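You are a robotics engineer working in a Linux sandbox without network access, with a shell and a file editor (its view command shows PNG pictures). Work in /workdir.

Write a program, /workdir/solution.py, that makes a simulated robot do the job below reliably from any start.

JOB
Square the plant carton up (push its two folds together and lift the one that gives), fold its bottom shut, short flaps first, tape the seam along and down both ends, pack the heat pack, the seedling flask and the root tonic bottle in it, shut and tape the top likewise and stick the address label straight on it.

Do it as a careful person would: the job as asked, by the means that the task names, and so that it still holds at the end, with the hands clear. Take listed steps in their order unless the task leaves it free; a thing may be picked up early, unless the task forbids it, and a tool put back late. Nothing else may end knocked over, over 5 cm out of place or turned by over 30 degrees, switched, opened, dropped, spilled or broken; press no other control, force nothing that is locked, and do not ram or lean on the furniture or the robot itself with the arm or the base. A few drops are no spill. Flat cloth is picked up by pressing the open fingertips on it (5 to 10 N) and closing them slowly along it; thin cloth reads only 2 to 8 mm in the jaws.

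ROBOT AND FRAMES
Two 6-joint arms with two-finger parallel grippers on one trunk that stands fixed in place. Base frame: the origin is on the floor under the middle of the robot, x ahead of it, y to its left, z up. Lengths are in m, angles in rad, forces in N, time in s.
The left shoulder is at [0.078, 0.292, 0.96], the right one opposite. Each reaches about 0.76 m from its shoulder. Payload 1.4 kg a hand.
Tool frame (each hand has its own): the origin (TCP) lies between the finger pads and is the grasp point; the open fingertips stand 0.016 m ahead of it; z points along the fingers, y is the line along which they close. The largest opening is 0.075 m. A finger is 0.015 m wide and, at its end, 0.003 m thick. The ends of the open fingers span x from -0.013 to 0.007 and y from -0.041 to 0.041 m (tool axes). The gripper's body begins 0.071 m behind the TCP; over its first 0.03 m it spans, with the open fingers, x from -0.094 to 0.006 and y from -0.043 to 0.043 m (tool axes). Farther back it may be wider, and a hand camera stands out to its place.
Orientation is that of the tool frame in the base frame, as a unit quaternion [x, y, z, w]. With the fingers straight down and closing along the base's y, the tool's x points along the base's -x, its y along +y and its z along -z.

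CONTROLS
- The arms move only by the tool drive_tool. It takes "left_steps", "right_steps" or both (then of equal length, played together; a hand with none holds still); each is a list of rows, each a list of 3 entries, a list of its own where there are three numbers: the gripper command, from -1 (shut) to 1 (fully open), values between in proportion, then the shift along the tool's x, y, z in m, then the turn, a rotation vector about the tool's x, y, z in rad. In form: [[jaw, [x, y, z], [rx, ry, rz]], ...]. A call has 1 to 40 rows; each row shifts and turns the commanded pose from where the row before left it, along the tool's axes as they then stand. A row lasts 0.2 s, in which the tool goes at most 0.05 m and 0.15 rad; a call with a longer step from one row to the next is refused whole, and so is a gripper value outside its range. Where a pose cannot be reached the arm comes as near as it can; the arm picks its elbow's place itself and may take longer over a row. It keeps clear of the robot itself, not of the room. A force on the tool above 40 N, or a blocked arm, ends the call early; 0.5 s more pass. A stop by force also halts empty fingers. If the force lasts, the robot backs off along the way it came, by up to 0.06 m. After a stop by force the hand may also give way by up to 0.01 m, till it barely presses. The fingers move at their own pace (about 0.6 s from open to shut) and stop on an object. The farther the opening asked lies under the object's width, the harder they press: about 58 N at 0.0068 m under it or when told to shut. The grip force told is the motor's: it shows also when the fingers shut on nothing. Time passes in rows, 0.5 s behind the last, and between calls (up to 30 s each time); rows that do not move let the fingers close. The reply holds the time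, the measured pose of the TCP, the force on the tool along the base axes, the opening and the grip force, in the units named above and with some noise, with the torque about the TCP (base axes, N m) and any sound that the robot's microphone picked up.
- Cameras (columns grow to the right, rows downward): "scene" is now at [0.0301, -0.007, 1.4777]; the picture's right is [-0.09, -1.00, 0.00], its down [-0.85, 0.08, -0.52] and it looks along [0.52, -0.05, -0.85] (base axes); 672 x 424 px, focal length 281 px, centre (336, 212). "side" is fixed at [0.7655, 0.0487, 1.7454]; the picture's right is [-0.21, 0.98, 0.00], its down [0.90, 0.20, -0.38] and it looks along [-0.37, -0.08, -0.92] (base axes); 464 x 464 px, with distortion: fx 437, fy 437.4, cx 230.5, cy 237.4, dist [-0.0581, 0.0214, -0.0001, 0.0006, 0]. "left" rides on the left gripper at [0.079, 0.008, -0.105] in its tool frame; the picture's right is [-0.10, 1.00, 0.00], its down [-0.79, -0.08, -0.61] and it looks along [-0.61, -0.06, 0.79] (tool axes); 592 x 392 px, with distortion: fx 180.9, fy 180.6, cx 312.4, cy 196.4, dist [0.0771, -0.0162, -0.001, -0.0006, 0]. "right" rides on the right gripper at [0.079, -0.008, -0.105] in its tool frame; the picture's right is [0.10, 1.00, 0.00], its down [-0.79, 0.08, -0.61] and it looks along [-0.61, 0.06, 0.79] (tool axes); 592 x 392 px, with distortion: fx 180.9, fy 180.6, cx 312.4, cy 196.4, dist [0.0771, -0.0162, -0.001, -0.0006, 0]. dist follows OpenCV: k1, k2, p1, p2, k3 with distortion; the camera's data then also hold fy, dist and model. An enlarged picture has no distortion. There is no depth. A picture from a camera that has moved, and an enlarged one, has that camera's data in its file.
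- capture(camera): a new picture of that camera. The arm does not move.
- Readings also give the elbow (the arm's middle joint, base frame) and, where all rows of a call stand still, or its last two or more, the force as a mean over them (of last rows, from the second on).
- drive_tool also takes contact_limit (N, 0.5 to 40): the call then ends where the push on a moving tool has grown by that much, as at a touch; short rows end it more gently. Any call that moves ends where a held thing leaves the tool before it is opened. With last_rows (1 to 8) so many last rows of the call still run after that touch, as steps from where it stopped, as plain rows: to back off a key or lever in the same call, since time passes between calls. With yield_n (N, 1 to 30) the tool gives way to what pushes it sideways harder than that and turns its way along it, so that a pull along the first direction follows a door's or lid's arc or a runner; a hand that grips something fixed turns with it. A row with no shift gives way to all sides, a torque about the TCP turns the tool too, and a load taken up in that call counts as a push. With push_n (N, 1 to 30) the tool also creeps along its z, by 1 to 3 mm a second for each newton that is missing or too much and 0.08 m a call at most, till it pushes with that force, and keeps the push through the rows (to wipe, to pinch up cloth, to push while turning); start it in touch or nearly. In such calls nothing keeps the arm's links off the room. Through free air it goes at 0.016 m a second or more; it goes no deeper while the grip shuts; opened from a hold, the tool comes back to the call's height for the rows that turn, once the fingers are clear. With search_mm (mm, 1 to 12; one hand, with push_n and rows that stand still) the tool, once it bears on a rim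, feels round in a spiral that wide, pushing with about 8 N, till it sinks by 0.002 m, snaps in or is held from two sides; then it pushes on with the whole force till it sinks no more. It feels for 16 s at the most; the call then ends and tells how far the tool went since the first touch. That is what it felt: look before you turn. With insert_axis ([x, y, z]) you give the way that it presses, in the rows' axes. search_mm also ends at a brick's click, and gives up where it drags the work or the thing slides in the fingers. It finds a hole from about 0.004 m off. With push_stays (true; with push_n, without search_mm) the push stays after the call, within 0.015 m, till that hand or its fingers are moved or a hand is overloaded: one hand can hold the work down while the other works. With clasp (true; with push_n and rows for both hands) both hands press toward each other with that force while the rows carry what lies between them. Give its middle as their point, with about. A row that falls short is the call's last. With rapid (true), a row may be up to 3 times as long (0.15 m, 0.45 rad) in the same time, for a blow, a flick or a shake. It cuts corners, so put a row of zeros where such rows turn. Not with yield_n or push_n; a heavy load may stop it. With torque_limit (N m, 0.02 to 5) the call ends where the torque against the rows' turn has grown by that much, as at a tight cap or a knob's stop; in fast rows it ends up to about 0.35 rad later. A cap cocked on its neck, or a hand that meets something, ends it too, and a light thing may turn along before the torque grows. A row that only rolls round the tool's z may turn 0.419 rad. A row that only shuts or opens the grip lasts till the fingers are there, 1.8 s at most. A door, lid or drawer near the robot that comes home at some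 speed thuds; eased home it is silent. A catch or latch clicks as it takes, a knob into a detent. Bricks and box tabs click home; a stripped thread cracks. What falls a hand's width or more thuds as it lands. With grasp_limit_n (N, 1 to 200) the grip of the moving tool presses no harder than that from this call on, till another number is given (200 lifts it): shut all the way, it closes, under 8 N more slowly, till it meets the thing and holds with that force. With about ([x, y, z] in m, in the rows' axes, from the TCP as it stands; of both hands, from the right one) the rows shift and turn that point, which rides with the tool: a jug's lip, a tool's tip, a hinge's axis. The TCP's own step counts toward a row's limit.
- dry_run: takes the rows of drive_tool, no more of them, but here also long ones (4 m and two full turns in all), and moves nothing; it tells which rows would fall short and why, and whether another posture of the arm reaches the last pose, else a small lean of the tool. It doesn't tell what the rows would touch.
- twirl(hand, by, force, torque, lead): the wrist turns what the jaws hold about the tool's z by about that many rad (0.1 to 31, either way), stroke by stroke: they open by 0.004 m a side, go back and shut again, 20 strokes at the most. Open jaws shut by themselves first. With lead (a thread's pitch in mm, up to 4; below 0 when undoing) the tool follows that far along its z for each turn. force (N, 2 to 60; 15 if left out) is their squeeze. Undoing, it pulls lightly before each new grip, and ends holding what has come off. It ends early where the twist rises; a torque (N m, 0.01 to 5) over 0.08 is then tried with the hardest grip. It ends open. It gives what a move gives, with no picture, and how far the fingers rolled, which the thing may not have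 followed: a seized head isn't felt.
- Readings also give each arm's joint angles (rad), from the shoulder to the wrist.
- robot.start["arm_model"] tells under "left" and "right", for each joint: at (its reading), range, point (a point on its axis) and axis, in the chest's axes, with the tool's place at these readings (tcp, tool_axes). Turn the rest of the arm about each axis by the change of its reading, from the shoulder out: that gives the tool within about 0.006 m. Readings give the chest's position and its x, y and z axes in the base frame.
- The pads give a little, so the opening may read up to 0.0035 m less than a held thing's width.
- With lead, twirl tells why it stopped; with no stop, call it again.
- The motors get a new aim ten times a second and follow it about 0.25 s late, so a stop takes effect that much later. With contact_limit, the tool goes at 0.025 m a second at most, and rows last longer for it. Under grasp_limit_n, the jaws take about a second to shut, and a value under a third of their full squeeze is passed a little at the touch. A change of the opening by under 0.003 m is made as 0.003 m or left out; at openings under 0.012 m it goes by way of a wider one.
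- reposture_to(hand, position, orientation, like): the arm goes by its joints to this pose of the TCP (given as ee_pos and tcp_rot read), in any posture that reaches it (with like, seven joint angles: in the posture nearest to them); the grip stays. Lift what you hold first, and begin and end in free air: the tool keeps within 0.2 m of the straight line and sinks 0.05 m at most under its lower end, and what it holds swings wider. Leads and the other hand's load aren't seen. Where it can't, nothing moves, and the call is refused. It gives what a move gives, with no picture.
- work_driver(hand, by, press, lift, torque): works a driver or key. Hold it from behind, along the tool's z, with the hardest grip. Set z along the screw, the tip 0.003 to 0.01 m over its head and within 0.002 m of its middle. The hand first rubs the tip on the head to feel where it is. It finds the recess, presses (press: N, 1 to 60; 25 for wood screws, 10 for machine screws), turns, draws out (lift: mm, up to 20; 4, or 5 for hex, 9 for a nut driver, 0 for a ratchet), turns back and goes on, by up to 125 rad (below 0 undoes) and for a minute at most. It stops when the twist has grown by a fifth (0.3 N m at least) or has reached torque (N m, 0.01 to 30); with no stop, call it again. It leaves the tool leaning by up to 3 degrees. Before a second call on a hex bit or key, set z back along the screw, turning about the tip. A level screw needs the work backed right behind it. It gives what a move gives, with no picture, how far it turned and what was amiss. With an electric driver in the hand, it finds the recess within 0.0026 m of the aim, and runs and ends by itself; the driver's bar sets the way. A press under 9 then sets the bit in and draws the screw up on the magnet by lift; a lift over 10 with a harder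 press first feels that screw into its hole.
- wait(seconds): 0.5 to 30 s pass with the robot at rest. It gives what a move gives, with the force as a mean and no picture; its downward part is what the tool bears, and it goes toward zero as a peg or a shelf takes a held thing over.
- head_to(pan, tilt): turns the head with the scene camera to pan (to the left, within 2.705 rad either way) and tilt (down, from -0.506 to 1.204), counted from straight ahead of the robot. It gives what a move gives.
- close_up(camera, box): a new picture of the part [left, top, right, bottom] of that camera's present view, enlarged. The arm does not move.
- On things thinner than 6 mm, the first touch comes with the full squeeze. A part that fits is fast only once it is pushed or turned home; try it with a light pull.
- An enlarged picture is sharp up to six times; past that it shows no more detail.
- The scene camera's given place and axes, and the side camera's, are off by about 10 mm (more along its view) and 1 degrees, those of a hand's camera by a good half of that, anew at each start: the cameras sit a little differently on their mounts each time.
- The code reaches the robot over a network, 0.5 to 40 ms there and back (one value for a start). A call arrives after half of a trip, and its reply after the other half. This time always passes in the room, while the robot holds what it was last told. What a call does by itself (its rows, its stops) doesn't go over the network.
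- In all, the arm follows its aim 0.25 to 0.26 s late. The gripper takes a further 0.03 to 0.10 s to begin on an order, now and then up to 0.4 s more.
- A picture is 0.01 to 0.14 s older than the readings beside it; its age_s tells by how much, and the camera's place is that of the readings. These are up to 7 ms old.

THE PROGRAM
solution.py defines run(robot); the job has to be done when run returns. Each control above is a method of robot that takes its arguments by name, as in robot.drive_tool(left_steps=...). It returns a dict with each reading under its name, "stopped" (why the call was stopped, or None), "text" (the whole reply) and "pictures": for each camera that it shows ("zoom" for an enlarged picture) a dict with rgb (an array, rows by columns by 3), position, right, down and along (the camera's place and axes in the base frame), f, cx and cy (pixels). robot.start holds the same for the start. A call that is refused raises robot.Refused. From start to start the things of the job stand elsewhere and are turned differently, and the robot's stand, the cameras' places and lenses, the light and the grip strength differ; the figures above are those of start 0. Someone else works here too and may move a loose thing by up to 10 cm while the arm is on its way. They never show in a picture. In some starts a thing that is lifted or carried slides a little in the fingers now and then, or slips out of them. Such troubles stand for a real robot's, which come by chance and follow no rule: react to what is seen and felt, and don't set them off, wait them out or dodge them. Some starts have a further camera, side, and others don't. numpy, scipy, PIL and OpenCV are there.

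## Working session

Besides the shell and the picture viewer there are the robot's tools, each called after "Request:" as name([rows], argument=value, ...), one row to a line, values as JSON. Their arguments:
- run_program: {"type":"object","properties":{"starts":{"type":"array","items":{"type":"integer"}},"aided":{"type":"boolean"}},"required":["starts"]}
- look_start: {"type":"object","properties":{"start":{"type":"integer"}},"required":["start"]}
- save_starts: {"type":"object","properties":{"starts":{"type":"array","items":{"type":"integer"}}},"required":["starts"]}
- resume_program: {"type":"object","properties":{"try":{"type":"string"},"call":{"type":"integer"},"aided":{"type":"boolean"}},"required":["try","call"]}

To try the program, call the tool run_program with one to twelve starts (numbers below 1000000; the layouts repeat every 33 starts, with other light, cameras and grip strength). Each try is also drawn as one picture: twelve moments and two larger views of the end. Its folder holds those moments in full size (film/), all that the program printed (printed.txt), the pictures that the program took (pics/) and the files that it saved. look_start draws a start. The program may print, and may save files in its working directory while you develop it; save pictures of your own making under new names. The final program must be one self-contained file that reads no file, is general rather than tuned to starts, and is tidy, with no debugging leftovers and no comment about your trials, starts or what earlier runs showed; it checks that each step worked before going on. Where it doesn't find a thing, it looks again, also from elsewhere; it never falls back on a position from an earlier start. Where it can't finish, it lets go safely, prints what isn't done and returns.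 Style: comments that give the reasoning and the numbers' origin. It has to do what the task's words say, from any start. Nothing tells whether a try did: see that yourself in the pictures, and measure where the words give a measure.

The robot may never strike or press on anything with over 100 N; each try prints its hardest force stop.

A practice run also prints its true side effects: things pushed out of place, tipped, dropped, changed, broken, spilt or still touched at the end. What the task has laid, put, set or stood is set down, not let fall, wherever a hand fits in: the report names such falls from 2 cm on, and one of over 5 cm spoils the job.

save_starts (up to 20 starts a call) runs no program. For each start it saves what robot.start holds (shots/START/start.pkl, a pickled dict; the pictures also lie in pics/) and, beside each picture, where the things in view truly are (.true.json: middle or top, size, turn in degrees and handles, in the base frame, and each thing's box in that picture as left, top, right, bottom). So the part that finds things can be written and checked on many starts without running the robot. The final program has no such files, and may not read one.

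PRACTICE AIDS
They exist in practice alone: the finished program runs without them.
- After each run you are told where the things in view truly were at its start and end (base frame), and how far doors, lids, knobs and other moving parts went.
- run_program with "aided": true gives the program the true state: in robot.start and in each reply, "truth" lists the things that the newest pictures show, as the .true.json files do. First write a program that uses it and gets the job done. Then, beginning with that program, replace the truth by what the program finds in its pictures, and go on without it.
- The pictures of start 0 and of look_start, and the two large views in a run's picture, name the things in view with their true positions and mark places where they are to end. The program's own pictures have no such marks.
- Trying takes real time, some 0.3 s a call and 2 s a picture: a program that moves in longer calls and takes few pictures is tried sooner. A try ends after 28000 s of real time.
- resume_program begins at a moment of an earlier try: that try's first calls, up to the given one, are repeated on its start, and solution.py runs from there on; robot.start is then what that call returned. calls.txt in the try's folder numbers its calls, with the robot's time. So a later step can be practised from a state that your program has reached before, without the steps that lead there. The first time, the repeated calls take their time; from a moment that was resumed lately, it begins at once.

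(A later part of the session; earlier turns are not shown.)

```bash
cd /workdir && grep -v "see label\|see heat" runs/117_start163/log.txt | cut -c1-170 | head -60; awk '/===== 11/,/===== 12/' runs/114_start184/log.txt | grep "flask" | cut -c1-200 | head -8
```

```text
===== 9 stand it upright cpu 1
[478] pinch 1 left 10 0.02
[478] pinch 1 right 20 -0.0037903661781625575
[480] carton False [0.5006 0.005  0.8564] 92.21665835579331 [24447] fill 0.956 off 0.0085
[484] pinch 0.07 0.0032 13.7
[490] carton False [0.4463 0.0263 0.7973] 92.21665835579331 [36289] fill 0.929 off 0.0190
[492] see flask scene [0.384  0.3901] -4.451759705185096 share 1.00 moved 0.0000
[493] see bottle scene [0.4659 0.3872] -8.984496542983104 share 0.91 moved 0.0000
   T  [0.501, 0.085, 0.797] -37.0 90 {}
   I heat pack [0.585, 0.306, 0.751] y0 t0; flask [0.389, 0.389, 0.779] y-146 t0; bottle [0.472, 0.388, 0.781] y-39 t0; label [0.495, -0.341, 0.815] y-109 t0; gun [0.207,
CKPT 10 495
===== 10 pack the heat pack cpu 3
[502] pick heat pack 0.0498 0.05
[508] down heat pack [-0.0001 -0.0021  0.0026]
[514] carton False [0.4488 0.0231 0.7973] 92.21665835579331 [35693] fill 0.931 off 0.0031
[516] see flask scene [0.3839 0.3901] 2.750220692030836 share 1.00 moved 0.0001
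[517] see bottle scene [0.4659 0.3872] -8.836286781621219 share 0.91 moved 0.0000
   T  [0.502, 0.082, 0.797] -36.0 90 {}
   I heat pack [0.495, -0.031, 0.758] y-34 t0; flask [0.389, 0.389, 0.779] y-146 t0; bottle [0.472, 0.388, 0.781] y-39 t0; label [0.495, -0.341, 0.815] y-109 t0; gun [0.2
CKPT 11 518
===== 11 pack the flask cpu 5
[520] see flask left [0.3801 0.3933] 1.2151101801182032 share 1.00 moved 0.0050
[531] pick flask 0.013 0.053
[531] MISHAP the jaws missed the flask
[532] mishap l tip [0.3612 0.3893 0.7544] m-a [-18.  -4. -49.] a4.1 F [-1.1 -0.6  0.2] op 0.0130
[532] mishap r tip [ 0.2583 -0.5515  0.9905] m-a [-2.  1. -2.] a0.5 F [ 1.4 -0.4  0.6] op 0.0360
   T  [0.502, 0.082, 0.797] -36.0 90 {'Kb': 90.3, 'Fb': 90.3, 'Ft': 0.7, 'Lb': 90.3, 'Lt': -0.8, 'lw': 91.5}
   I heat pack [0.495, -0.031, 0.758] y-34 t0; flask [0.437, 0.247, 0.766] y57 t89; bottle [0.474, 0.392, 0.781] y-39 t0; label [0.495, -0.341, 0.815] y-109 t0; gun [0.20
[540] carton False [0.4488 0.0231 0.7973] 92.21665835579331 [35804] fill 0.932 off 0.0014
[542] see flask scene [0.3345 0.3539] 0.13847560989033034 share 0.30 moved 0.0603
[543] see bottle scene [0.4679 0.3916] -11.329165696688067 share 0.90 moved 0.0048
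[545] see flask left [0.46   0.2653] -0.3833496917860351 share 0.38 moved 0.1509
[546] see flask scene [0.3345 0.3539] 0.29534850614985986 share 0.30 moved 0.0603
[548] see flask left [0.3882 0.3971] -0.3109310201501333 share 0.28 moved 0.0089
[550] see flask scene [0.3345 0.3539] 0.05405645005381972 share 0.30 moved 0.0603
[565] search flask [ 0.5233 -0.3367] [0.7, 0.4, 0.33, 0.65, 0.59, 0.59]
[565] MISHAP the flask is not to be seen
[566] mishap l tip [0.2555 0.5455 0.9925] m-a [ 1. -0.  2.] a0.3 F [3.  2.7 1.7] op 0.0747
[566] mishap r tip [ 0.261  -0.5528  0.9917] m-a [ 1. -1. -1.] a0.4 F [ 5.1 -5.6  4. ] op 0.0360
   T  [0.502, 0.082, 0.797] -36.0 90 {}
   I heat pack [0.495, -0.031, 0.758] y-34 t0; flask [0.437, 0.247, 0.766] y57 t89; bottle [0.474, 0.392, 0.781] y-39 t0; label [0.495, -0.341, 0.815] y-109 t0; gun [0.20
[567] carton False [0.4488 0.0231 0.7973] 92.21665835579331 [35886] fill 0.934 off 0.0000
[569] see flask scene [0.3346 0.3539] 0.02001154018699565 share 0.30 moved 0.0602
[570] see bottle scene [0.468  0.3916] -10.943257493505905 share 0.91 moved 0.0001
[572] see flask left [0.4601 0.264 ] -4.046882665123568 share 0.38 moved 0.1520
[573] see flask scene [0.3346 0.354 ] -0.23820845252129924 share 0.30 moved 0.0602
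[575] see flask left [0.3881 0.3966] -1.5858072949163458 share 0.30 moved 0.0086
[577] see flask scene [0.3344 0.3541] -0.042735212322550176 share 0.30 moved 0.0602
[592] search flask [ 0.5229 -0.3367] [0.75, 0.42, 0.39, 0.62, 0.63, 0.57]
[592] MISHAP the flask is not to be seen
[593] mishap l tip [0.2556 0.542  0.9894] m-a [ 1. -4. -1.] a0.2 F [2.7 3.3 2.9] op 0.0747
[593] mishap r tip [ 0.2631 -0.5536  0.9918] m-a [ 3. -1. -1.] a0.4 F [ 1.7 -1.6  0.9] op 0.0360
   T  [0.502, 0.082, 0.797] -36.0 90 {}
   I heat pack [0.495, -0.031, 0.758] y-34 t0; flask [0.437, 0.247, 0.766] y57 t89; bottle [0.474, 0.392, 0.781] y-39 t0; label [0.495, -0.341, 0.815] y-109 t0; gun [0.20
[594] carton False [0.4488 0.0231 0.7973] 92.21665835579331 [35926] fill 0.934 off 0.0000
[596] see flask scene [0.3346 0.3539] -0.1106537201052758 share 0.30 moved 0.0602
[597] see bottle scene [0.468  0.3916] -10.823483563400238 share 0.91 moved 0.0000
[599] see flask left [0.3564 0.3971] 3.2020183603104044 share 0.43 moved 0.0240
[600] see flask scene [0.3345 0.3539] 0.16604857443967128 share 0.30 moved 0.0603
[602] see flask left [0.3875 0.3971] -1.1279951579166039 share 0.30 moved 0.0083
===== 11 pack the flask cpu 75
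[736] see flask left [0.3292 0.3904] 1.7876137484128038 share 1.00 moved 0.0077
[743] pick flask 0.0003 0.053
[743] MISHAP the jaws missed the flask
   I heat pack [0.506, -0.039, 0.758] y150 t0; flask [0.374, 0.303, 0.779] y-106 t0; bottle [0.44, 0.386, 0.781] y-177 t0; label [0.569, -0.318, 0.815] y-107 t0; gun [0.161, 0.645, 0.769] y-20 t0;
[752] see flask scene [0.3691 0.3048] -3.139724202485189 share 1.00 moved 0.0944
[756] see flask left [0.3644 0.3095] -0.3960320155190101 share 1.00 moved 0.0066
[761] pick flask 0.0516 0.053
```

```bash
cd /workdir && cat > rc <<'EOF'
#!/usr/bin/env python3
# ./rc RUN START a b [hand] : calls a..b with aim, told and read poses
import sys,pickle,numpy as np
np.set_printoptions(precision=3,suppress=True,linewidth=200)
run,start,a,b=map(int,sys.argv[1:5]);h=sys.argv[5] if len(sys.argv)>5 else 'left'
for r in pickle.load(open('/workdir/runs/%03d_start%d/rec.pkl'%(run,start),'rb')):
    if a<=r['n']<=b:
        l=r['last'];rows=r['args'].get(h+'_steps')
        print(r['n'],r['name'][:6],len(rows) if rows else '-','aim',r['aim'][h][:3,3],'told',r['told'][h][:3,3],'read',np.array(l[h+'_ee_pos']),'q',np.round(l[h+'_joint angles'],2)[[0,1,3,4,5,6]],'F',np.round(l[h+'_contact_force']),'op %.3f'%l[h+'_opening'],(r['r']['stopped'] or '')[:40])
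EOF
chmod +x rc; ./rc 117 163 519 531
```

```text
519 drive_ 9 aim [0.387 0.39  0.979] told [0.25  0.537 1.006] read [0.39  0.385 0.978] q [-0.22  0.46  1.27  1.43  1.57 -0.21] F [-8. -1. -4.] op 0.075 
520 captur - aim [0.387 0.39  0.979] told [0.389 0.388 0.977] read [0.39  0.385 0.978] q [-0.22  0.46  1.27  1.43  1.57 -0.21] F [-8. -1. -4.] op 0.075 
521 drive_ 5 aim [0.383 0.393 0.849] told [0.389 0.388 0.977] read [0.388 0.389 0.847] q [-0.24  0.56  1.64  0.98  1.57 -0.22] F [ 2. -1.  2.] op 0.075 
522 drive_ 1 aim [0.383 0.393 0.849] told [0.385 0.392 0.842] read [0.386 0.39  0.848] q [-0.24  0.57  1.63  1.    1.57 -0.22] F [-6. -2.  0.] op 0.075 
523 drive_ 1 aim [0.383 0.393 0.849] told [0.386 0.394 0.847] read [0.391 0.393 0.85 ] q [-0.25  0.57  1.62  0.99  1.57 -0.22] F [-3. -1. -2.] op 0.075 
524 drive_ 1 aim [0.383 0.393 0.849] told [0.393 0.397 0.853] read [0.386 0.39  0.847] q [-0.24  0.57  1.64  0.99  1.57 -0.22] F [-2.  1. -0.] op 0.075 
525 drive_ 1 aim [0.383 0.393 0.849] told [0.386 0.392 0.849] read [0.388 0.392 0.848] q [-0.25  0.57  1.63  0.99  1.57 -0.22] F [-4. -2. -1.] op 0.075 
526 drive_ 3 aim [0.383 0.393 0.819] told [0.392 0.393 0.853] read [0.39  0.392 0.834] q [-0.24  0.59  1.66  0.94  1.57 -0.22] F [ 3.  2. 11.] op 0.075 
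527 drive_ 1 aim [0.383 0.393 0.819] told [0.385 0.391 0.813] read [0.39  0.392 0.833] q [-0.25  0.59  1.66  0.93  1.56 -0.23] F [ 0.  0. 17.] op 0.074 
528 drive_ 1 aim [0.383 0.393 0.819] told [0.384 0.389 0.8  ] read [0.39  0.392 0.832] q [-0.25  0.59  1.67  0.92  1.56 -0.23] F [ 3.  3. 25.] op 0.074 
529 drive_ 1 aim [0.383 0.393 0.819] told [0.38  0.391 0.787] read [0.388 0.391 0.83 ] q [-0.25  0.59  1.67  0.92  1.56 -0.23] F [ 1.  3. 29.] op 0.074 
530 drive_ 1 aim [0.383 0.393 0.819] told [0.377 0.39  0.775] read [0.387 0.391 0.827] q [-0.25  0.6   1.68  0.92  1.56 -0.23] F [-2.  2. 31.] op 0.074 
531 drive_ 1 aim [0.383 0.393 0.819] told [0.369 0.388 0.767] read [0.371 0.387 0.768] q [-0.24  0.73  1.75  0.79  1.58 -0.23] F [-1. -1.  0.] op 0.013 
```

```bash
cd /workdir && cat tg; ./tg 117 163 519 531 "seedling flask" | cut -c1-150; ./tg 114 184 735 743 "seedling flask" | cut -c1-150;  ./rc 114 184 735 743 | cut -c1-100
```

```text
#!/usr/bin/env python3
"""./tg RUN START a b name : per-call trace of a thing"""
import pickle,sys,numpy as np
d='/workdir/runs/%03d_start%s'%(int(sys.argv[1]),sys.argv[2]);a,b=int(sys.argv[3]),int(sys.argv[4])
f=lambda v:' '.join('%.3f'%x for x in v)
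for r in pickle.load(open(d+'/rec.pkl','rb')):
    if a<=r['n']<=b and r['name'] not in('close_up','capture'):
        x=r['r'];t=[t for t in x.get('truth',[]) if t['name'].endswith(sys.argv[5])]
        s='%d %s'%(r['n'],'' if r['name']=='drive_tool' else r['name'])
        for h in [h for h in('left','right') if h+'_steps' in r['args']]: s+=' %s%d %s o%.1f g%.0f'%(h[0],len(r['args'][h+'_steps']),f(x[h+'_ee_pos']),1000*x[h+'_opening'],x[h+'_gripper_force'])
        for c in t[:1]: s+=' | %s y%.0f t%.0f'%(f(c['centre']),c['yaw'],c.get('tilt',0))
        if x.get('stopped'): s+=' STOP '+x['stopped'][11:60]
        if x.get('heard'): s+=' '+x['heard'][:30]
        print(s)
519  l9 0.390 0.385 0.978 o74.6 g0 | 0.389 0.389 0.779 y-146 t0
521  l5 0.388 0.389 0.847 o74.6 g0 | 0.419 0.339 0.779 y-148 t0
522  l1 0.386 0.390 0.848 o74.6 g0 | 0.419 0.339 0.779 y-148 t0
523  l1 0.391 0.393 0.850 o74.6 g0 | 0.419 0.339 0.779 y-148 t0
524  l1 0.386 0.390 0.847 o74.6 g0 | 0.419 0.339 0.779 y-148 t0
525  l1 0.388 0.392 0.848 o74.6 g0 | 0.419 0.339 0.779 y-148 t0
526  l3 0.390 0.392 0.834 o74.6 g0 | 0.419 0.339 0.779 y-148 t0
527  l1 0.390 0.392 0.833 o74.4 g0 | 0.419 0.339 0.780 y-148 t0
528  l1 0.390 0.392 0.832 o74.4 g0 | 0.419 0.339 0.779 y-148 t0
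529  l1 0.388 0.391 0.830 o74.4 g0 | 0.419 0.339 0.779 y-148 t0
530  l1 0.387 0.391 0.827 o74.2 g0 | 0.419 0.339 0.780 y-148 t0
531  l1 0.371 0.387 0.768 o13.0 g16 | 0.437 0.247 0.766 y57 t89
735  l8 0.347 0.385 0.980 o75.0 g0 | 0.340 0.386 0.779 y-106 t0
737  l5 0.340 0.389 0.849 o75.0 g0 | 0.360 0.338 0.779 y-106 t0
738  l3 0.339 0.389 0.819 o75.0 g0 | 0.374 0.303 0.779 y-106 t0
739  l1 0.340 0.387 0.818 o75.0 g0 | 0.374 0.303 0.779 y-106 t0
740  l1 0.342 0.387 0.817 o75.0 g0 | 0.374 0.303 0.779 y-106 t0
741  l1 0.343 0.388 0.818 o75.0 g0 | 0.374 0.303 0.779 y-106 t0
742  l1 0.341 0.388 0.818 o75.0 g0 | 0.374 0.303 0.779 y-106 t0
743  l1 0.339 0.388 0.817 o0.3 g0 | 0.374 0.303 0.779 y-106 t0
735 drive_ 8 aim [0.339 0.388 0.979] told [0.258 0.542 1.007] read [0.347 0.385 0.98 ] q [-0.27  0.3
736 captur - aim [0.339 0.388 0.979] told [0.347 0.386 0.977] read [0.347 0.385 0.98 ] q [-0.27  0.3
737 drive_ 5 aim [0.332 0.391 0.849] told [0.347 0.386 0.977] read [0.34  0.389 0.849] q [-0.28  0.4
738 drive_ 3 aim [0.332 0.391 0.819] told [0.338 0.391 0.843] read [0.339 0.389 0.819] q [-0.28  0.4
739 drive_ 1 aim [0.332 0.391 0.819] told [0.338 0.39  0.813] read [0.34  0.387 0.818] q [-0.28  0.4
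740 drive_ 1 aim [0.332 0.391 0.819] told [0.34  0.387 0.812] read [0.342 0.387 0.817] q [-0.28  0.4
741 drive_ 1 aim [0.332 0.391 0.819] told [0.347 0.39  0.815] read [0.343 0.388 0.818] q [-0.28  0.4
742 drive_ 1 aim [0.332 0.391 0.819] told [0.344 0.39  0.818] read [0.341 0.388 0.818] q [-0.28  0.4
743 drive_ 1 aim [0.332 0.391 0.819] told [0.339 0.389 0.818] read [0.339 0.388 0.817] q [-0.28  0.4
```

```bash
cd /workdir && ./tg 114 159 128 138 "seedling flask" | cut -c1-150; grep "^   I" runs/114_start177/log.txt | grep -o "bottle[^;]*;" | uniq -c;  grep -n "=====\|^   I" runs/114_start177/log.txt | grep -B2 -m1 "bottle[^;]*t[89]" | cut -c1-100; ./tg 114 190 548 559 "heat pack" | cut -c1-150
```

```text
129  l5 0.422 0.250 0.839 o74.9 g0 | 0.427 0.246 0.779 y153 t0
130  l3 0.420 0.250 0.808 o74.9 g0 | 0.427 0.246 0.779 y153 t0
131  l1 0.421 0.249 0.807 o74.9 g0 | 0.427 0.246 0.779 y153 t0
132  l1 0.423 0.246 0.807 o74.9 g0 | 0.427 0.246 0.779 y153 t0
133  l1 0.421 0.250 0.806 o74.9 g0 | 0.427 0.246 0.779 y153 t0
134  l1 0.421 0.248 0.807 o74.9 g0 | 0.427 0.246 0.779 y153 t0
135  l1 0.421 0.249 0.807 o52.0 g13 | 0.427 0.249 0.780 y152 t0
136  l4 0.421 0.248 0.868 o35.1 g0 | 0.466 0.258 0.766 y103 t89 STOP row 4 (left hand): the held thing left the tool; 
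138  l1 0.421 0.248 0.869 o21.8 g0 | 0.466 0.258 0.766 y103 t89
      2 bottle [0.665, 0.104, 0.781] y-103 t0;
      4 bottle [0.406, 0.24, 0.781] y-103 t0;
      1 bottle [0.367, 0.271, 0.759] y-157 t90;
     17 bottle [0.364, 0.27, 0.759] y-157 t90;
88:   I heat pack [0.523, 0.279, 0.751] y-3 t0; flask [0.389, 0.34, 0.779] y-172 t0; bottle [0.406, 
91:   I heat pack [0.523, 0.279, 0.751] y-3 t0; flask [0.389, 0.34, 0.779] y-172 t0; bottle [0.406, 
99:   I heat pack [0.523, 0.279, 0.751] y-3 t0; flask [0.389, 0.35, 0.779] y-172 t0; bottle [0.367, 
548  l2 0.511 0.339 0.798 o75.0 g0 | 0.540 0.343 0.751 y5 t0
549  l1 0.510 0.341 0.795 o75.0 g0 | 0.540 0.343 0.751 y5 t0
550  l3 0.511 0.342 0.766 o75.0 g0 | 0.540 0.343 0.751 y5 t0
551  l1 0.510 0.341 0.764 o75.0 g0 | 0.540 0.343 0.751 y5 t0
552  l1 0.509 0.341 0.764 o75.0 g0 | 0.540 0.343 0.751 y5 t0
553  l1 0.511 0.341 0.766 o75.0 g0 | 0.540 0.343 0.751 y5 t0
554  l1 0.511 0.340 0.766 o75.0 g0 | 0.540 0.343 0.751 y5 t0
555  l1 0.511 0.341 0.766 o49.3 g8 | 0.540 0.342 0.751 y5 t0
556  l4 0.507 0.341 0.819 o49.3 g8 | 0.535 0.342 0.801 y5 t1
557  l19 0.471 0.337 1.023 o18.9 g0 | 0.500 0.420 0.765 y-91 t90 STOP row 8 (left hand): the held thing left the tool;  thud
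559  l1 0.471 0.337 1.023 o3.7 g0 | 0.500 0.420 0.765 y-91 t90
```

```bash
cd /workdir && sed -n 89,99p runs/114_start177/log.txt | cut -c1-150; n=$(sed -n 92,99p runs/114_start177/log.txt | grep -o "^\[[0-9]*" | head -1 | tr -d '['); ./tg 114 177 $n $((n+22)) "tonic bottle" | cut -c1-130; sed -n 1,40p src/a_kin.py | grep -n "Q_LOW\|Q_HIGH\|BASE"
```

```text
[252] lift 0.008 (np.float64(0.47123889803846897), 0.4)
   T  [0.5, 0.097, 0.742] -84.0 0 {'Kb': -6.7, 'Kt': 0.0, 'bw': 84.0, 'Fb': -0.0, 'Ft': 0.0, 'Lb': 0.2, 'Lt': 0.0, 'lw': 96.0, 'Rb': 6.2}
   I heat pack [0.523, 0.279, 0.751] y-3 t0; flask [0.389, 0.34, 0.779] y-172 t0; bottle [0.406, 0.24, 0.781] y-103 t0; label [0.44, -0.321, 0.815] y-
[266] carton False [0.5151 0.0447 0.7994] 48.19472223242264 [61447, 61450] fill 0.940 off 0.0058
[266] overbend [0.5151 0.0447] 0 0 0.0034999999999999476
[266] carry 21 17 0.003799813911141838
[266] carry 26 21 0.011040039402277504
[266] carry 1 13 0.006012649543987048
[266] with room 0.011040039402277504 0.013040039402277505 None
   T  [0.5, 0.097, 0.742] -84.0 0 {'Kb': -6.8, 'Kt': 0.0, 'bw': 45.0, 'Fb': -0.0, 'Ft': 0.1, 'Lb': 0.2, 'lw': 135.0, 'Rb': 1.3, 'Rt': -0.0, 'rw': 135.
   I heat pack [0.523, 0.279, 0.751] y-3 t0; flask [0.389, 0.35, 0.779] y-172 t0; bottle [0.367, 0.271, 0.759] y-157 t90; label [0.44, -0.321, 0.815] 
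267  r18 0.511 -0.125 0.922 o75.0 g0 | 0.406 0.240 0.781 y-103 t0
268  l32 0.362 0.076 0.786 o0.0 g4 | 0.406 0.240 0.781 y-103 t0
269  l5 0.401 0.079 0.750 o0.0 g5 | 0.406 0.240 0.781 y-103 t0
270  l2 0.400 0.078 0.746 o0.0 g4 | 0.406 0.240 0.781 y-103 t0
271  r3 0.510 -0.107 0.883 o75.0 g0 | 0.406 0.240 0.781 y-103 t0
272  r31 0.483 0.109 0.884 o75.0 g0 | 0.367 0.271 0.759 y-157 t90
273 wait | 0.367 0.271 0.759 y-157 t90
274  r11 0.490 0.025 0.913 o75.0 g0 | 0.364 0.270 0.759 y-157 t90
275  r7 0.500 -0.033 0.965 o75.0 g0 | 0.364 0.270 0.759 y-157 t90
276  l2 0.402 0.079 0.750 o0.0 g4 | 0.364 0.270 0.759 y-157 t90
277  l4 0.362 0.077 0.777 o0.0 g4 | 0.364 0.270 0.759 y-157 t90
278  r21 0.250 -0.549 1.005 o75.0 g0 | 0.364 0.270 0.759 y-157 t90
279  l32 0.257 0.542 1.006 o0.0 g4 | 0.364 0.270 0.759 y-157 t90
287  l20 0.476 0.243 0.864 o50.0 g0 | 0.364 0.270 0.759 y-157 t90
288  r25 0.485 -0.050 0.868 o50.0 g0 | 0.364 0.270 0.759 y-157 t90
```

```bash
cd /workdir && grep -v "see \|^   [TI]" runs/114_start177/log.txt | sed -n 8,44p | cut -c1-130; grep "see bottle" runs/114_start177/log.txt | head -9 | tail -4; cat src/h_square.py
```

```text
CKPT 0 72
===== 0 lay the tape gun ready cpu 16
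[85] pick gun 0.0218 0.022
[86] low way True
[95] carton False [ 0.487  -0.0536  0.7461] 2.0 [80106] fill 0.946 off 0.0026
CKPT 1 100
===== 1 make room cpu 20
[100] room 0.01890320518197014 0.35509679481802997
[100] fetch flask 0.0085
[100] spot flask [0.392 0.339] 0.015
[108] pick flask 0.0515 0.053
[112] down flask [-0.0021 -0.0002 -0.0014]
[118] carton False [ 0.487  -0.0542  0.7461] 2.0 [79362] fill 0.945 off 0.0006
[122] fetch heat pack 0.008354799106523305
[122] spot heat pack [0.532 0.279] 0.013891323946608889
[134] pick heat pack 0.0494 0.05
[142] down heat pack [-0.0024 -0.0008  0.0006]
[148] carton False [ 0.487  -0.0542  0.7461] 2.0 [79247] fill 0.945 off 0.0000
[152] fetch bottle 0.008171215444478113
[152] spot bottle [0.392 0.219] 0.015
[163] pick bottle 0.0366 0.038
[169] down bottle [-0.0031  0.0005 -0.0017]
[175] carton False [ 0.487  -0.0536  0.7461] 2.0 [79984] fill 0.945 off 0.0006
[179] fetch bottle 0.0085
[179] spot bottle [0.412 0.239] 0.015
[188] pick bottle 0.0363 0.038
[192] down bottle [-0.0012 -0.0001  0.0002]
[197] carton False [ 0.487  -0.0529  0.7461] 2.0 [79778] fill 0.945 off 0.0006
[202] carton False [ 0.487  -0.0554  0.7461] 2.0 [79884] fill 0.945 off 0.0025
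CKPT 2 207
===== 2 square the carton up cpu 28
[209] flat [ 0.4857 -0.0555  0.1318] [0.505  0.0195 0.05  ]
[209] slide flat [0, 0] 0.007163489946148016
[212] carton False [ 0.4882 -0.0573  0.7461] 2.0 [55861] fill 0.999 off 0.0025
[215] behind [array([0.0025, 0.0041, 0.    ]), array([-0.0033,  0.0005, -0.    ])]
[222] flat [0.5111 0.0178 0.0908] [0.5111 0.0203 0.05  ]
[225] carton False [0.5049 0.0178 0.7461] 2.0 [49379] fill 0.918 off 0.0091
[181] see bottle left [0.3941 0.2201] -9.000949839423306 share 0.89 moved 0.0049
[201] see bottle scene [0.4135 0.2371] 8.204083602320003 share 0.91 moved 0.0024
[206] see bottle scene [0.4134 0.2371] 7.51674016444596 share 0.91 moved 0.0001
[285] see bottle scene [0.3331 0.2721] -5.128375905045493 share 0.29 moved 0.0876


# ------------------------------------------------------------ squaring it up

FLAT_ANGLE = rad(2)
ENTRY_X = 0.374         # from here on the left wrist clears the platform with the fingers as low as 33 degrees
OVERBEND = rad(137)     # as far as the walls go
TIP_MIDDLE = vec(0.002, 0, TIP)
OUTER_TIP = vec(0.002, -MAX_OPENING / 2, TIP)       # the tip of the right hand's right finger
UPPER_EDGE = vec(0.002, 0.003, TIP)                 # of the shut fingertips
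LOWER_EDGE = vec(0.002, -0.003, TIP)
PIN = 18
SET_TIME = 6            # s that a crease is held bent, for it takes its set slowly
LEANS = np.radians((35, 27, 20, 12))                # the more the lifting finger leans, the less it needs friction


def rest_angle(bent):
    """Where the walls come to rest after they were bent this far."""
    return bent - rad(44) - rad(11) * math.cos(bent - rad(44))


def lifting_pose(C, angle, lean, pitch, off=0.0, x=-0.11):
    """The right hand with its outer finger against the right fold, as the right wall stands at this angle.

    The fold rests on the pad at first, the tip just under it; later the tip bears on the wall's face.
    """
    s = min(1.0, angle / rad(50))
    reach = 0.148 + off - (0.005 * math.tan(lean)) * (1 - s) - 0.008 * s
    lean += s * (LEANS[0] - lean)
    point = (x, -0.035 - reach * math.cos(angle) - 0.003 * math.sin(angle), 0.002 + reach * math.sin(angle) * (1 - 0.2 * (1 - s)))
    return tip_pose(apply(C, point), C[:3, :3] @ rot(EY, -pitch + s * (pitch - 0.2)) @ rot(EX, lean) @ frame(-UP, EY), OUTER_TIP)


class Squaring(Turning):
    """The steps that turn the flat carton into a square tube."""

    def flat_goal(self, now):
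        """Where the flat carton leaves room for both hands, with a free way there."""
        others = [t for name, t in self.things.items() if name not in ("carton", *ITEMS)]
        prints = [t.footprint() for name, t in self.things.items() if name in ("feeder", "gun")]
        far = max(self.table_edge + 0.395, corners(flat_pose(*now), FLAT_HALF)[:, 0].max())
        hand = hand_balls(MAX_OPENING)

        def gaps(place):
            return vec(*(Thing(flat_pose(*place), (*FLAT_HALF, 1.0)).gap(balls) for balls in prints))

        need = np.minimum(gaps(now), 0.012)

        def cost(goal):
            way = np.array([gaps(now + s * (goal - now)) for s in (0.25, 0.5, 0.75, 1.0)])
            C = flat_pose(*goal)
            room = clearance(placed_balls(lifting_pose(C, 0.0, LEANS[-1], 0.6, 0.012), hand), others)
            return -(0.08 * abs(goal[2] - 0.05) + 0.05 * np.linalg.norm(goal[:2] - now[:2]) + 0.1 * abs(goal[1])
                     + 5 * max(0, ENTRY_X - (goal[0] - FLAT_HALF[0] * math.cos(goal[2])))
                     + 5 * max(0, corners(C, FLAT_HALF)[:, 0].max() - far) + 0.3 * max(0, goal[0] - 0.515)
                     + 5 * np.maximum(need - way.min(0), 0).sum() + 2 * max(0, 0.01 - room) + 0.3 * max(0, 0.035 - room))

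        steps = [(0.02, 0, 0), (0, 0.02, 0), (0, 0, 0.1), (0, 0.02, 0.1), (0, 0.02, -0.1), (0.02, 0, 0.1), (0.02, 0, -0.1)]
        return max((climb(cost, (max(now[0], 0.505), now[1], yaw), steps, 4) for yaw in (0.05, now[2])), key=lambda r: r[1])[0]

    def slide_flat(self, goal):
        """Both hands press their shut fingertips on the flat carton and draw it along."""
        now, arms = self.carton.as_flat(), self.rig.arms
        way = [now] + line(now, flat_pose(*goal), 0.012, 0.05)
        spots = ([vec(-0.07, 0.135, FLAT_TOP - 0.003)], [vec(-0.07, y, FLAT_TOP) for y in (-0.025, -0.08)])
        options = {arm: [[tip_pose(apply(C, spot), rot(UP, -heading * SIDE[arm.hand]) @ rot(EY, -lean) @ frame(-UP, EY)) for C in way]
                         for lean in (0.4, 0.55, 0.7) for heading in (0.55, 0.8, 0.3) for spot in own] for arm, own in zip(arms, spots)}
        *chosen, _ = self.best_ways({arm: [[shifted(path[0], 0.06 * UP), path[0], path[-1]] for path in paths] for arm, paths in options.items()},
                                       [lying(C, 0.0) for C in (now, now, way[-1])], dict.fromkeys(arms, 0.0), 0.008)
        note("slide flat", chosen, _)
        holds = {arm: options[arm][i] for arm, i in zip(arms, chosen)}
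        for arm, path in holds.items():
            arm.jaw, arm.push_at = SHUT, TIP_MIDDLE
            self.travel(arm, shifted(path[0], 0.06 * UP))
        self.check_carton()
        self.rig.move_both(*(path[0] for path in holds.values()), step=0.02)
        self.rig.move_both(*(arm.aim for arm in arms), pushes=(-7 * UP, -7 * UP))
        drags = [2 * unit((path[-1] - path[0])[:3, 3]) - 7 * UP for path in holds.values()]
        self.rig.play({arm: path[1:] for arm, path in holds.items()}, {arm: [drag] * (len(way) - 1) for arm, drag in zip(arms, drags)})
        behind = [np.clip((arm.aim - arm.read())[:3, 3], -0.015, 0.015) * (1, 1, 0) for arm in arms]
        note("behind", behind)
        self.rig.move_both(*(shifted(arm.aim, d) for arm, d in zip(arms, behind)), step=0.005, pushes=drags)
        self.rig.move_both(*(path[-1] for path in holds.values()))
        self.rig.move_both(*(shifted(arm.aim, 0.06 * UP) for arm in arms))
        self.set_carton(lying(way[-1], FLAT_ANGLE))

    def lay_flat_carton(self):
        for slides_left in (3, 2, 1, 0):
            self.park()
            now = see_flat(self.eyes)[0]
            if now is None:
                raise Mishap("the flat carton is not to be seen")
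            self.set_carton(lying(flat_pose(*now), FLAT_ANGLE))
            goal = self.flat_goal(now)
            note("flat", now, goal)
            if not slides_left or np.all(np.abs(goal - now) < (0.006, 0.015, 0.08)):
                return
            self.slide_flat(goal)

    def plan_lift(self, C, beside):
        """The right hand's lean and pitch with most room at the fold, of those that keep off the left arm; and that room."""
        right, best = self.rig.right, (-1.0, None)
        for lift in [(lean, pitch) for lean in LEANS for pitch in (0.2, 0.4, 0.6)]:
            room = min(0.008, self.gap(right, lifting_pose(C, 0.0, *lift, 0.012), ("table", "carton", "arm"), MAX_OPENING))
            if room > best[0] and all(balls_gap(self.balls(right, lifting_pose(C, rad(a), *lift), MAX_OPENING), beside) > 0.002
                                      for a in (0, 15, 30, 50, 90, 135)):
                best = (room, lift)
        return best

    def entry_axes(self, C):
        """The left hand's axes, as low as may be, that leave both hands room to work."""
        left, best = self.rig.left, (-0.005, None)
        for pitch, heading in ((p, h) for p in np.radians(np.arange(32, 60, 2)) for h in (-0.2, -0.1, 0.0, 0.1, 0.2)):
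            R = rot(UP, heading) @ rot(EY, pitch) @ frame(EX, UP)
            T = tip_pose(apply(C, (-FLAT_HALF[0] - 0.006, 0, 0.005)), R, UPPER_EDGE)
            if self.gap(left, T, ("table", "carton", "arm"), 0.0) > 0.008:
                room = self.plan_lift(C, self.balls(left, shifted(T, 0.02 * C[:3, 0]), 0.0))[0]
                if room > best[0] + 0.004:
                    best = (room, R)
                if room > 0.004:
                    break
        if best[1] is None:
            raise Mishap("the hands find no room at the flat carton")
        return best[1]

    def pin_lower_layer(self, R):
        """Slip the left fingertips in between the two layers and press the lower one on the table.

        Without that the stiff creases keep the carton flat, and it would rise as one with the lifted fold.
        The tips grip too well to wedge their way in. So they first hook the upper flap and bend it up as
        far as it goes, by 20 degrees, of which it keeps 7: a gap that they pass freely.
        """
        left, right = self.rig.arms
        C = self.carton.as_flat()
        X = C[:3, 0]
        left.jaw, right.jaw = SHUT, OPEN
        left.push_at, right.push_at = UPPER_EDGE, TIP_MIDDLE

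        def tips(depth, z):
            return tip_pose(apply(C, (depth - FLAT_HALF[0], 0, z)), R, UPPER_EDGE)

        steady = max((tip_pose(apply(C, (0.0, -0.02, FLAT_TOP)), rot(UP, heading) @ rot(EY, -lean) @ frame(-UP, EY))
                      for heading in (1.3, 1.1, 0.9) for lean in (0.55, 0.7)),
                     key=lambda T: min(right.margin(shifted(T, 0.05 * UP)), 0.15))
        self.travel(left, tips(-0.006, 0.05))
        self.travel(right, shifted(steady, 0.05 * UP))
        self.check_carton()
        right.move(steady, step=0.02)
        right.move(steady, push=-17 * UP - 3 * X)
        left.move(tips(-0.006, 0.012), step=0.015)
        left.settle(0.0007)
        left.move(tips(-0.006, 0.0055), step=0.003)
        left.settle(0.0007)
        note("at edge", apply(inv(C) @ left.read(), UPPER_EDGE))
        left.move(tips(0.003, 0.0055), step=0.002, push=3 * X)
        note("entered", apply(inv(C) @ left.read(), UPPER_EDGE))
        left.move(tips(0.005, 0.012), step=0.003, push=4 * X + 3.5 * UP)
        for z in (0.04, 0.044, 0.048, 0.052):
            left.move(tips(0.011, z), step=0.003, push=left.push)
            if apply(left.read(), UPPER_EDGE)[2] > TABLE + 0.034:
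                break
        self.rig.call("wait", seconds=3)
        note("hooked", apply(inv(C) @ left.read(), UPPER_EDGE))
        if DEBUG: DEBUG("hooked")
        left.move(tips(-0.004, 0.03), step=0.004)
        left.move(tips(-0.006, 0.013), step=0.005)
        left.settle(0.001)
        left.move(tips(0.006, 0.012), tips(0.017, 0.011), step=0.003)
        note("in", apply(inv(C) @ left.read(), UPPER_EDGE))
        left.push_at = LOWER_EDGE
        left.move(tips(0.015, 0.008), step=0.001, push=-PIN * UP + X)
        right.move(right.aim)
        right.move_by(0.05 * UP)
        self.park(right)
        view = self.eyes.close(corners(C, FLAT_HALF), margin=0.1)
        seen = flat_pose(*fit_flat(view, vec(*C[:2, 3], yaw_of(C)), ~covered(view, self.hiding(), 0.015)))
        self.set_carton(lying(seen, FLAT_ANGLE))
        x, _, z = apply(inv(seen) @ left.read(), LOWER_EDGE)
        note("pinned depth %.4f z %.4f" % (x + FLAT_HALF[0], z), apart(C, seen))
        if DEBUG: DEBUG("pinned")
        if x + FLAT_HALF[0] < 0.002 or z > 0.004:      # pressed hard, the tips read 6 mm lower than they are
            raise Mishap("the fingertips did not get into the carton")

    def open_carton(self):
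        """Lift the right fold, pressing it toward the left one, and bend the walls up."""
        (left, right), C = self.rig.arms, self.carton.as_flat()
        room, lift = self.plan_lift(C, self.balls(left))
        note("lift", room, lift)
        if room < -0.005:
            raise Mishap("the right hand finds no room at the fold")
        right.push_at = OUTER_TIP
        beside = lifting_pose(C, 0.0, *lift, 0.01)
        self.travel(right, shifted(beside, 0.09 * UP))
        right.move(shifted(beside, 0.01 * UP))
        right.settle()
        right.move(beside, step=0.004)
        right.move(lifting_pose(C, 0.0, *lift), step=0.003, push=6 * C[:3, 1])
        self.bend_walls(C, lift, 0.0, rad(97))

    def bend_walls(self, C, lift, start, end):
        """Turn the right wall from start to end, follow it back as it springs, and take both hands off."""
        (left, right), Y = self.rig.arms, C[:3, 1]
        angles = np.linspace(start, end, math.ceil((end - start) / rad(3)) + 1)[1:]
        # The creases yield at about 3 N across the wall; a squeeze keeps the fold from slipping off the pad.
        self.rig.play({right: [lifting_pose(C, a, *lift) for a in angles]},
                      {right: [3 * (UP * math.cos(a) + Y * math.sin(a)) + 6 * Y * max(0, math.cos(a)) ** 4 for a in angles]})
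        self.rig.call("wait", seconds=SET_TIME)
        if DEBUG: DEBUG("bent")
        rest = rest_angle(end)
        right.move(*(lifting_pose(C, a, *lift) for a in np.linspace(end, rest + rad(5), 11)))
        right.move(shifted(right.aim, -0.04 * Y), shifted(right.aim, -0.06 * Y + 0.05 * UP), step=0.015)
        left.move(left.aim)
        out = -FLAT_HALF[0] - 0.008 - apply(inv(C) @ left.aim, LOWER_EDGE)[0]
        left.move(shifted(left.aim, 0.012 * UP), shifted(left.aim, 0.03 * UP + out * C[:3, 0]), step=0.015)
        self.set_carton(lying(C, rest), lying(C, max(start, FLAT_ANGLE)))

    def plan_overbend(self, carton):
        """The room counts that for the next step too, which saves a push."""
        (left, right), C, angles = self.rig.arms, carton.as_flat(), np.linspace(carton.angle, OVERBEND, 4)
        pins = [tip_pose(apply(C, (x, y, BOARD)), rot(UP, heading) @ rot(EY, pitch) @ frame(EX, UP), LOWER_EDGE)
                for x in (-0.10, -0.11) for y in (0.07, 0.09, 0.11) for pitch in np.radians((34, 42, 50)) for heading in (0, -0.3, 0.3)]
        lifts = [(lean, pitch, 0.0, x) for x in (-0.01, -0.04, -0.08) for lean in LEANS[:2] for pitch in (0.2, 0.5)]
        i, k, room = self.best_ways({left: [[T] * 4 for T in pins], right: [[lifting_pose(C, a, *lift) for a in angles] for lift in lifts]},
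                                    [lying(C, a) for a in angles], {left: 0.0, right: MAX_OPENING}, 0.012)
        note("overbend", carton.T[:2, 3], i, k, room)
        if room > 0.002:        # it cannot exceed the board's thickness
            room = self.plan_turn(0, self.spot(FOLDING_SPOT), lying(C, math.pi / 2))[0]
        return room, pins[i], lifts[k]

    def overbend(self):
        """Pin the floor of the half-open tube and bend the walls on past square, as far as they spring back."""
        _, pin, lift = self.with_room(self.plan_overbend)
        (left, right), C, angle = self.rig.arms, self.carton.as_flat(), self.carton.angle
        X, Y = C[:3, 0], C[:3, 1]
        left.jaw, right.jaw, left.push_at, right.push_at = SHUT, OPEN, LOWER_EDGE, OUTER_TIP
        beside = shifted(lifting_pose(C, angle, *lift), -0.02 * Y)
        self.travel(right, shifted(beside, 0.04 * UP - 0.02 * Y))
        self.travel(left, shifted(pin, 0.035 * UP - 0.04 * X))
        left.move(shifted(pin, 0.014 * UP - 0.03 * X), shifted(pin, 0.014 * UP), pin, step=0.015)
        left.move(left.aim, push=-14 * UP)
        right.move(beside, step=0.015)
        self.bend_walls(C, lift, angle, OVERBEND)

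    def square_up(self):
        for _ in range(5):
            if self.carton.angle > rad(25):
                break
            self.lay_flat_carton()
            self.pin_lower_layer(self.entry_axes(self.carton.as_flat()))
            self.open_carton()
            self.park(self.rig.right, self.rig.left)
            self.see_carton(shear=True)
        else:
            raise Mishap("the carton does not open")
        for _ in range(5):
            self.overbend()
            self.park(self.rig.right, self.rig.left)
            self.see_carton(shear=True)
            if self.carton.angle > rad(86):
                return
        raise Mishap("the carton does not stay square")
```

```bash
cd /workdir && awk '/===== 8/,/MISHAP the left/' runs/114_start186/log.txt | grep -v "see \|^   I" | cut -c1-150 | head -14; n=$(grep -m1 -A3 "===== 8" runs/114_start186/log.txt | grep -o "^\[[0-9]*" | head -1 | tr -d '['); ./tl 114 186 $((n+5)) $((n+18)) | cut -c1-170; awk '/===== 7/,/no hand finds/' runs/114_start158/log.txt | grep -v "see \|^   I" | cut -c1-170 | head -32
```

```text
===== 8 tip it on end cpu 64
[506] carry 0 0 0.010076839282462058
[506] with room 0.010076839282462058 0.012076839282462058 None
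[509] carton False [0.4576 0.0362 0.871 ] 90.35280792106151 [38970] fill 0.980 off 0.0012
[518] squeeze 0.0037536472188084836
[523] carton False [0.3987 0.0087 0.854 ] 90.35280792106151 [43409] fill 0.959 off 0.1048
[524] carton True [0.405  0.0094 0.854 ] 90.35280792106151 [24160] fill 0.942 off 0.0982
   T  [0.412, 0.084, 0.854] 86.0 89 {}
CKPT 9 529
===== 9 stand it upright cpu 68
[529] pinch 1 left 22 -0.004729181790617154
[529] pinch 1 right 0 -0.006207778605387654
[529] MISHAP the left arm cannot reach where it has to go
511  r1 0.438 -0.091 0.905 F[-2,1,-3] o36 C 0.423 0.100 0.871 y-150 t90 
512  r1 0.442 -0.092 0.908 F[-1,0,-2] o36 C 0.423 0.100 0.871 y-150 t90 
513  r1 0.439 -0.091 0.909 F[2,0,-2] o36 C 0.423 0.100 0.871 y-150 t90 
514  l2 0.345 0.078 0.906 F[0,2,0] o35 r2 0.436 -0.085 0.909 F[7,0,-4] o36 C 0.423 0.100 0.871 y-150 t90 
515  l2 0.346 0.077 0.907 F[-4,10,0] o35 r2 0.436 -0.083 0.909 F[5,-7,-2] o36 C 0.424 0.100 0.872 y-150 t90 
516  l14 0.432 0.109 0.997 F[-8,2,-2] o35 r14 0.428 -0.076 1.002 F[1,-6,-3] o36 C 0.453 0.095 0.915 y-178 t91 
517  l12 0.529 0.090 0.950 F[0,6,-1] o35 r12 0.525 -0.091 0.948 F[-13,0,-1] o36 C 0.479 0.080 0.890 y-5 t92 
518  l5 0.530 0.091 0.930 F[1,6,2] o35 r5 0.525 -0.090 0.928 F[2,-6,2] o36 C 0.480 0.080 0.870 y-4 t91 
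519  l2 0.532 0.093 0.927 F[11,4,-2] o35 r2 0.525 -0.095 0.930 F[-4,1,-1] o36 C 0.483 0.078 0.865 y-1 t90 
520  l2 0.532 0.114 0.930 F[-6,-3,0] o35 r2 0.524 -0.113 0.931 F[1,-1,0] o36 C 0.412 0.084 0.854 y86 t89 
521  l25 0.256 0.549 1.007 F[4,4,3] o35 C 0.412 0.084 0.854 y86 t89 
522  r25 0.257 -0.553 1.011 F[3,-3,3] o36 C 0.412 0.084 0.854 y86 t89 
===== 7 shut and tape the bottom cpu 39
[364] pick gun 0.0219 0.022
[368] carton False [0.4532 0.0281 0.871 ] 89.63661067714797 [34086] fill 0.985 off 0.0000
[379] shut [ 0.0484  0.0042 -0.0009]
[381] held [ 0.0494  0.0014 -0.0025]
[384] grip [-0.0024  0.     -0.0098] roller [ 0.0024 -0.      0.0104] share 0.27
   G {'centre': [0.255, -0.077, 0.998], 'yaw': 30.0, 'tilt': 90, 'handles': [[0.257, -0.076, 1.093]]} tool [ 0.2722 -0.0802  1.0568]
  !! call 386 drive_tool None ['left hand out of reach, approached as far as the arm can: row 1 (row 1: the arm would meet the other arm; short by 0.01 m and 0.017 rad)']
  !! call 387 drive_tool None ['left hand out of reach, approached as far as the arm can: row 1 (row 1: the arm would meet the other arm; short by 0.017 m and 0.035 rad)'
  !! call 388 drive_tool None ['left hand out of reach, approached as far as the arm can: row 3 (row 3: the arm would meet the other arm; short by 0.007 m and 0.0 rad)']
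  !! call 389 drive_tool None ['left hand out of reach, approached as far as the arm can: row 1 (row 1: the arm would meet the other arm; short by 0.018 m and 0.0 rad)']
[389] MISHAP an arm was held back short of its aim
   T  [0.416, 0.094, 0.871] -149.0 90 {'Kb': 90.4, 'Kt': 1.9, 'bw': 89.2, 'Fb': 90.5, 'Lb': 92.5, 'Lt': 0.0, 'lw': 90.8, 'Rb': 94.6, 'rw': 90.8}
[397] low way False
[412] carton False [ 0.4833 -0.2044  0.871 ] 89.63661067714797 [34113] fill 0.883 off 0.2716
[413] carton True [ 0.4945 -0.2006  0.871 ] 89.63661067714797 [21338] fill 0.931 off 0.3160
[417] pinch 0 left 53 -0.23003685814881797
[417] pinch 0 right 55 -0.07337536920121367
[417] pinch 2 left 15 -0.01
[417] pinch 2 right 25 -0.029399276004414804
[417] slide [0.445 0.03 ] 0.5235987755982988 -0.01
[417] MISHAP no hand finds room to slide the carton
```

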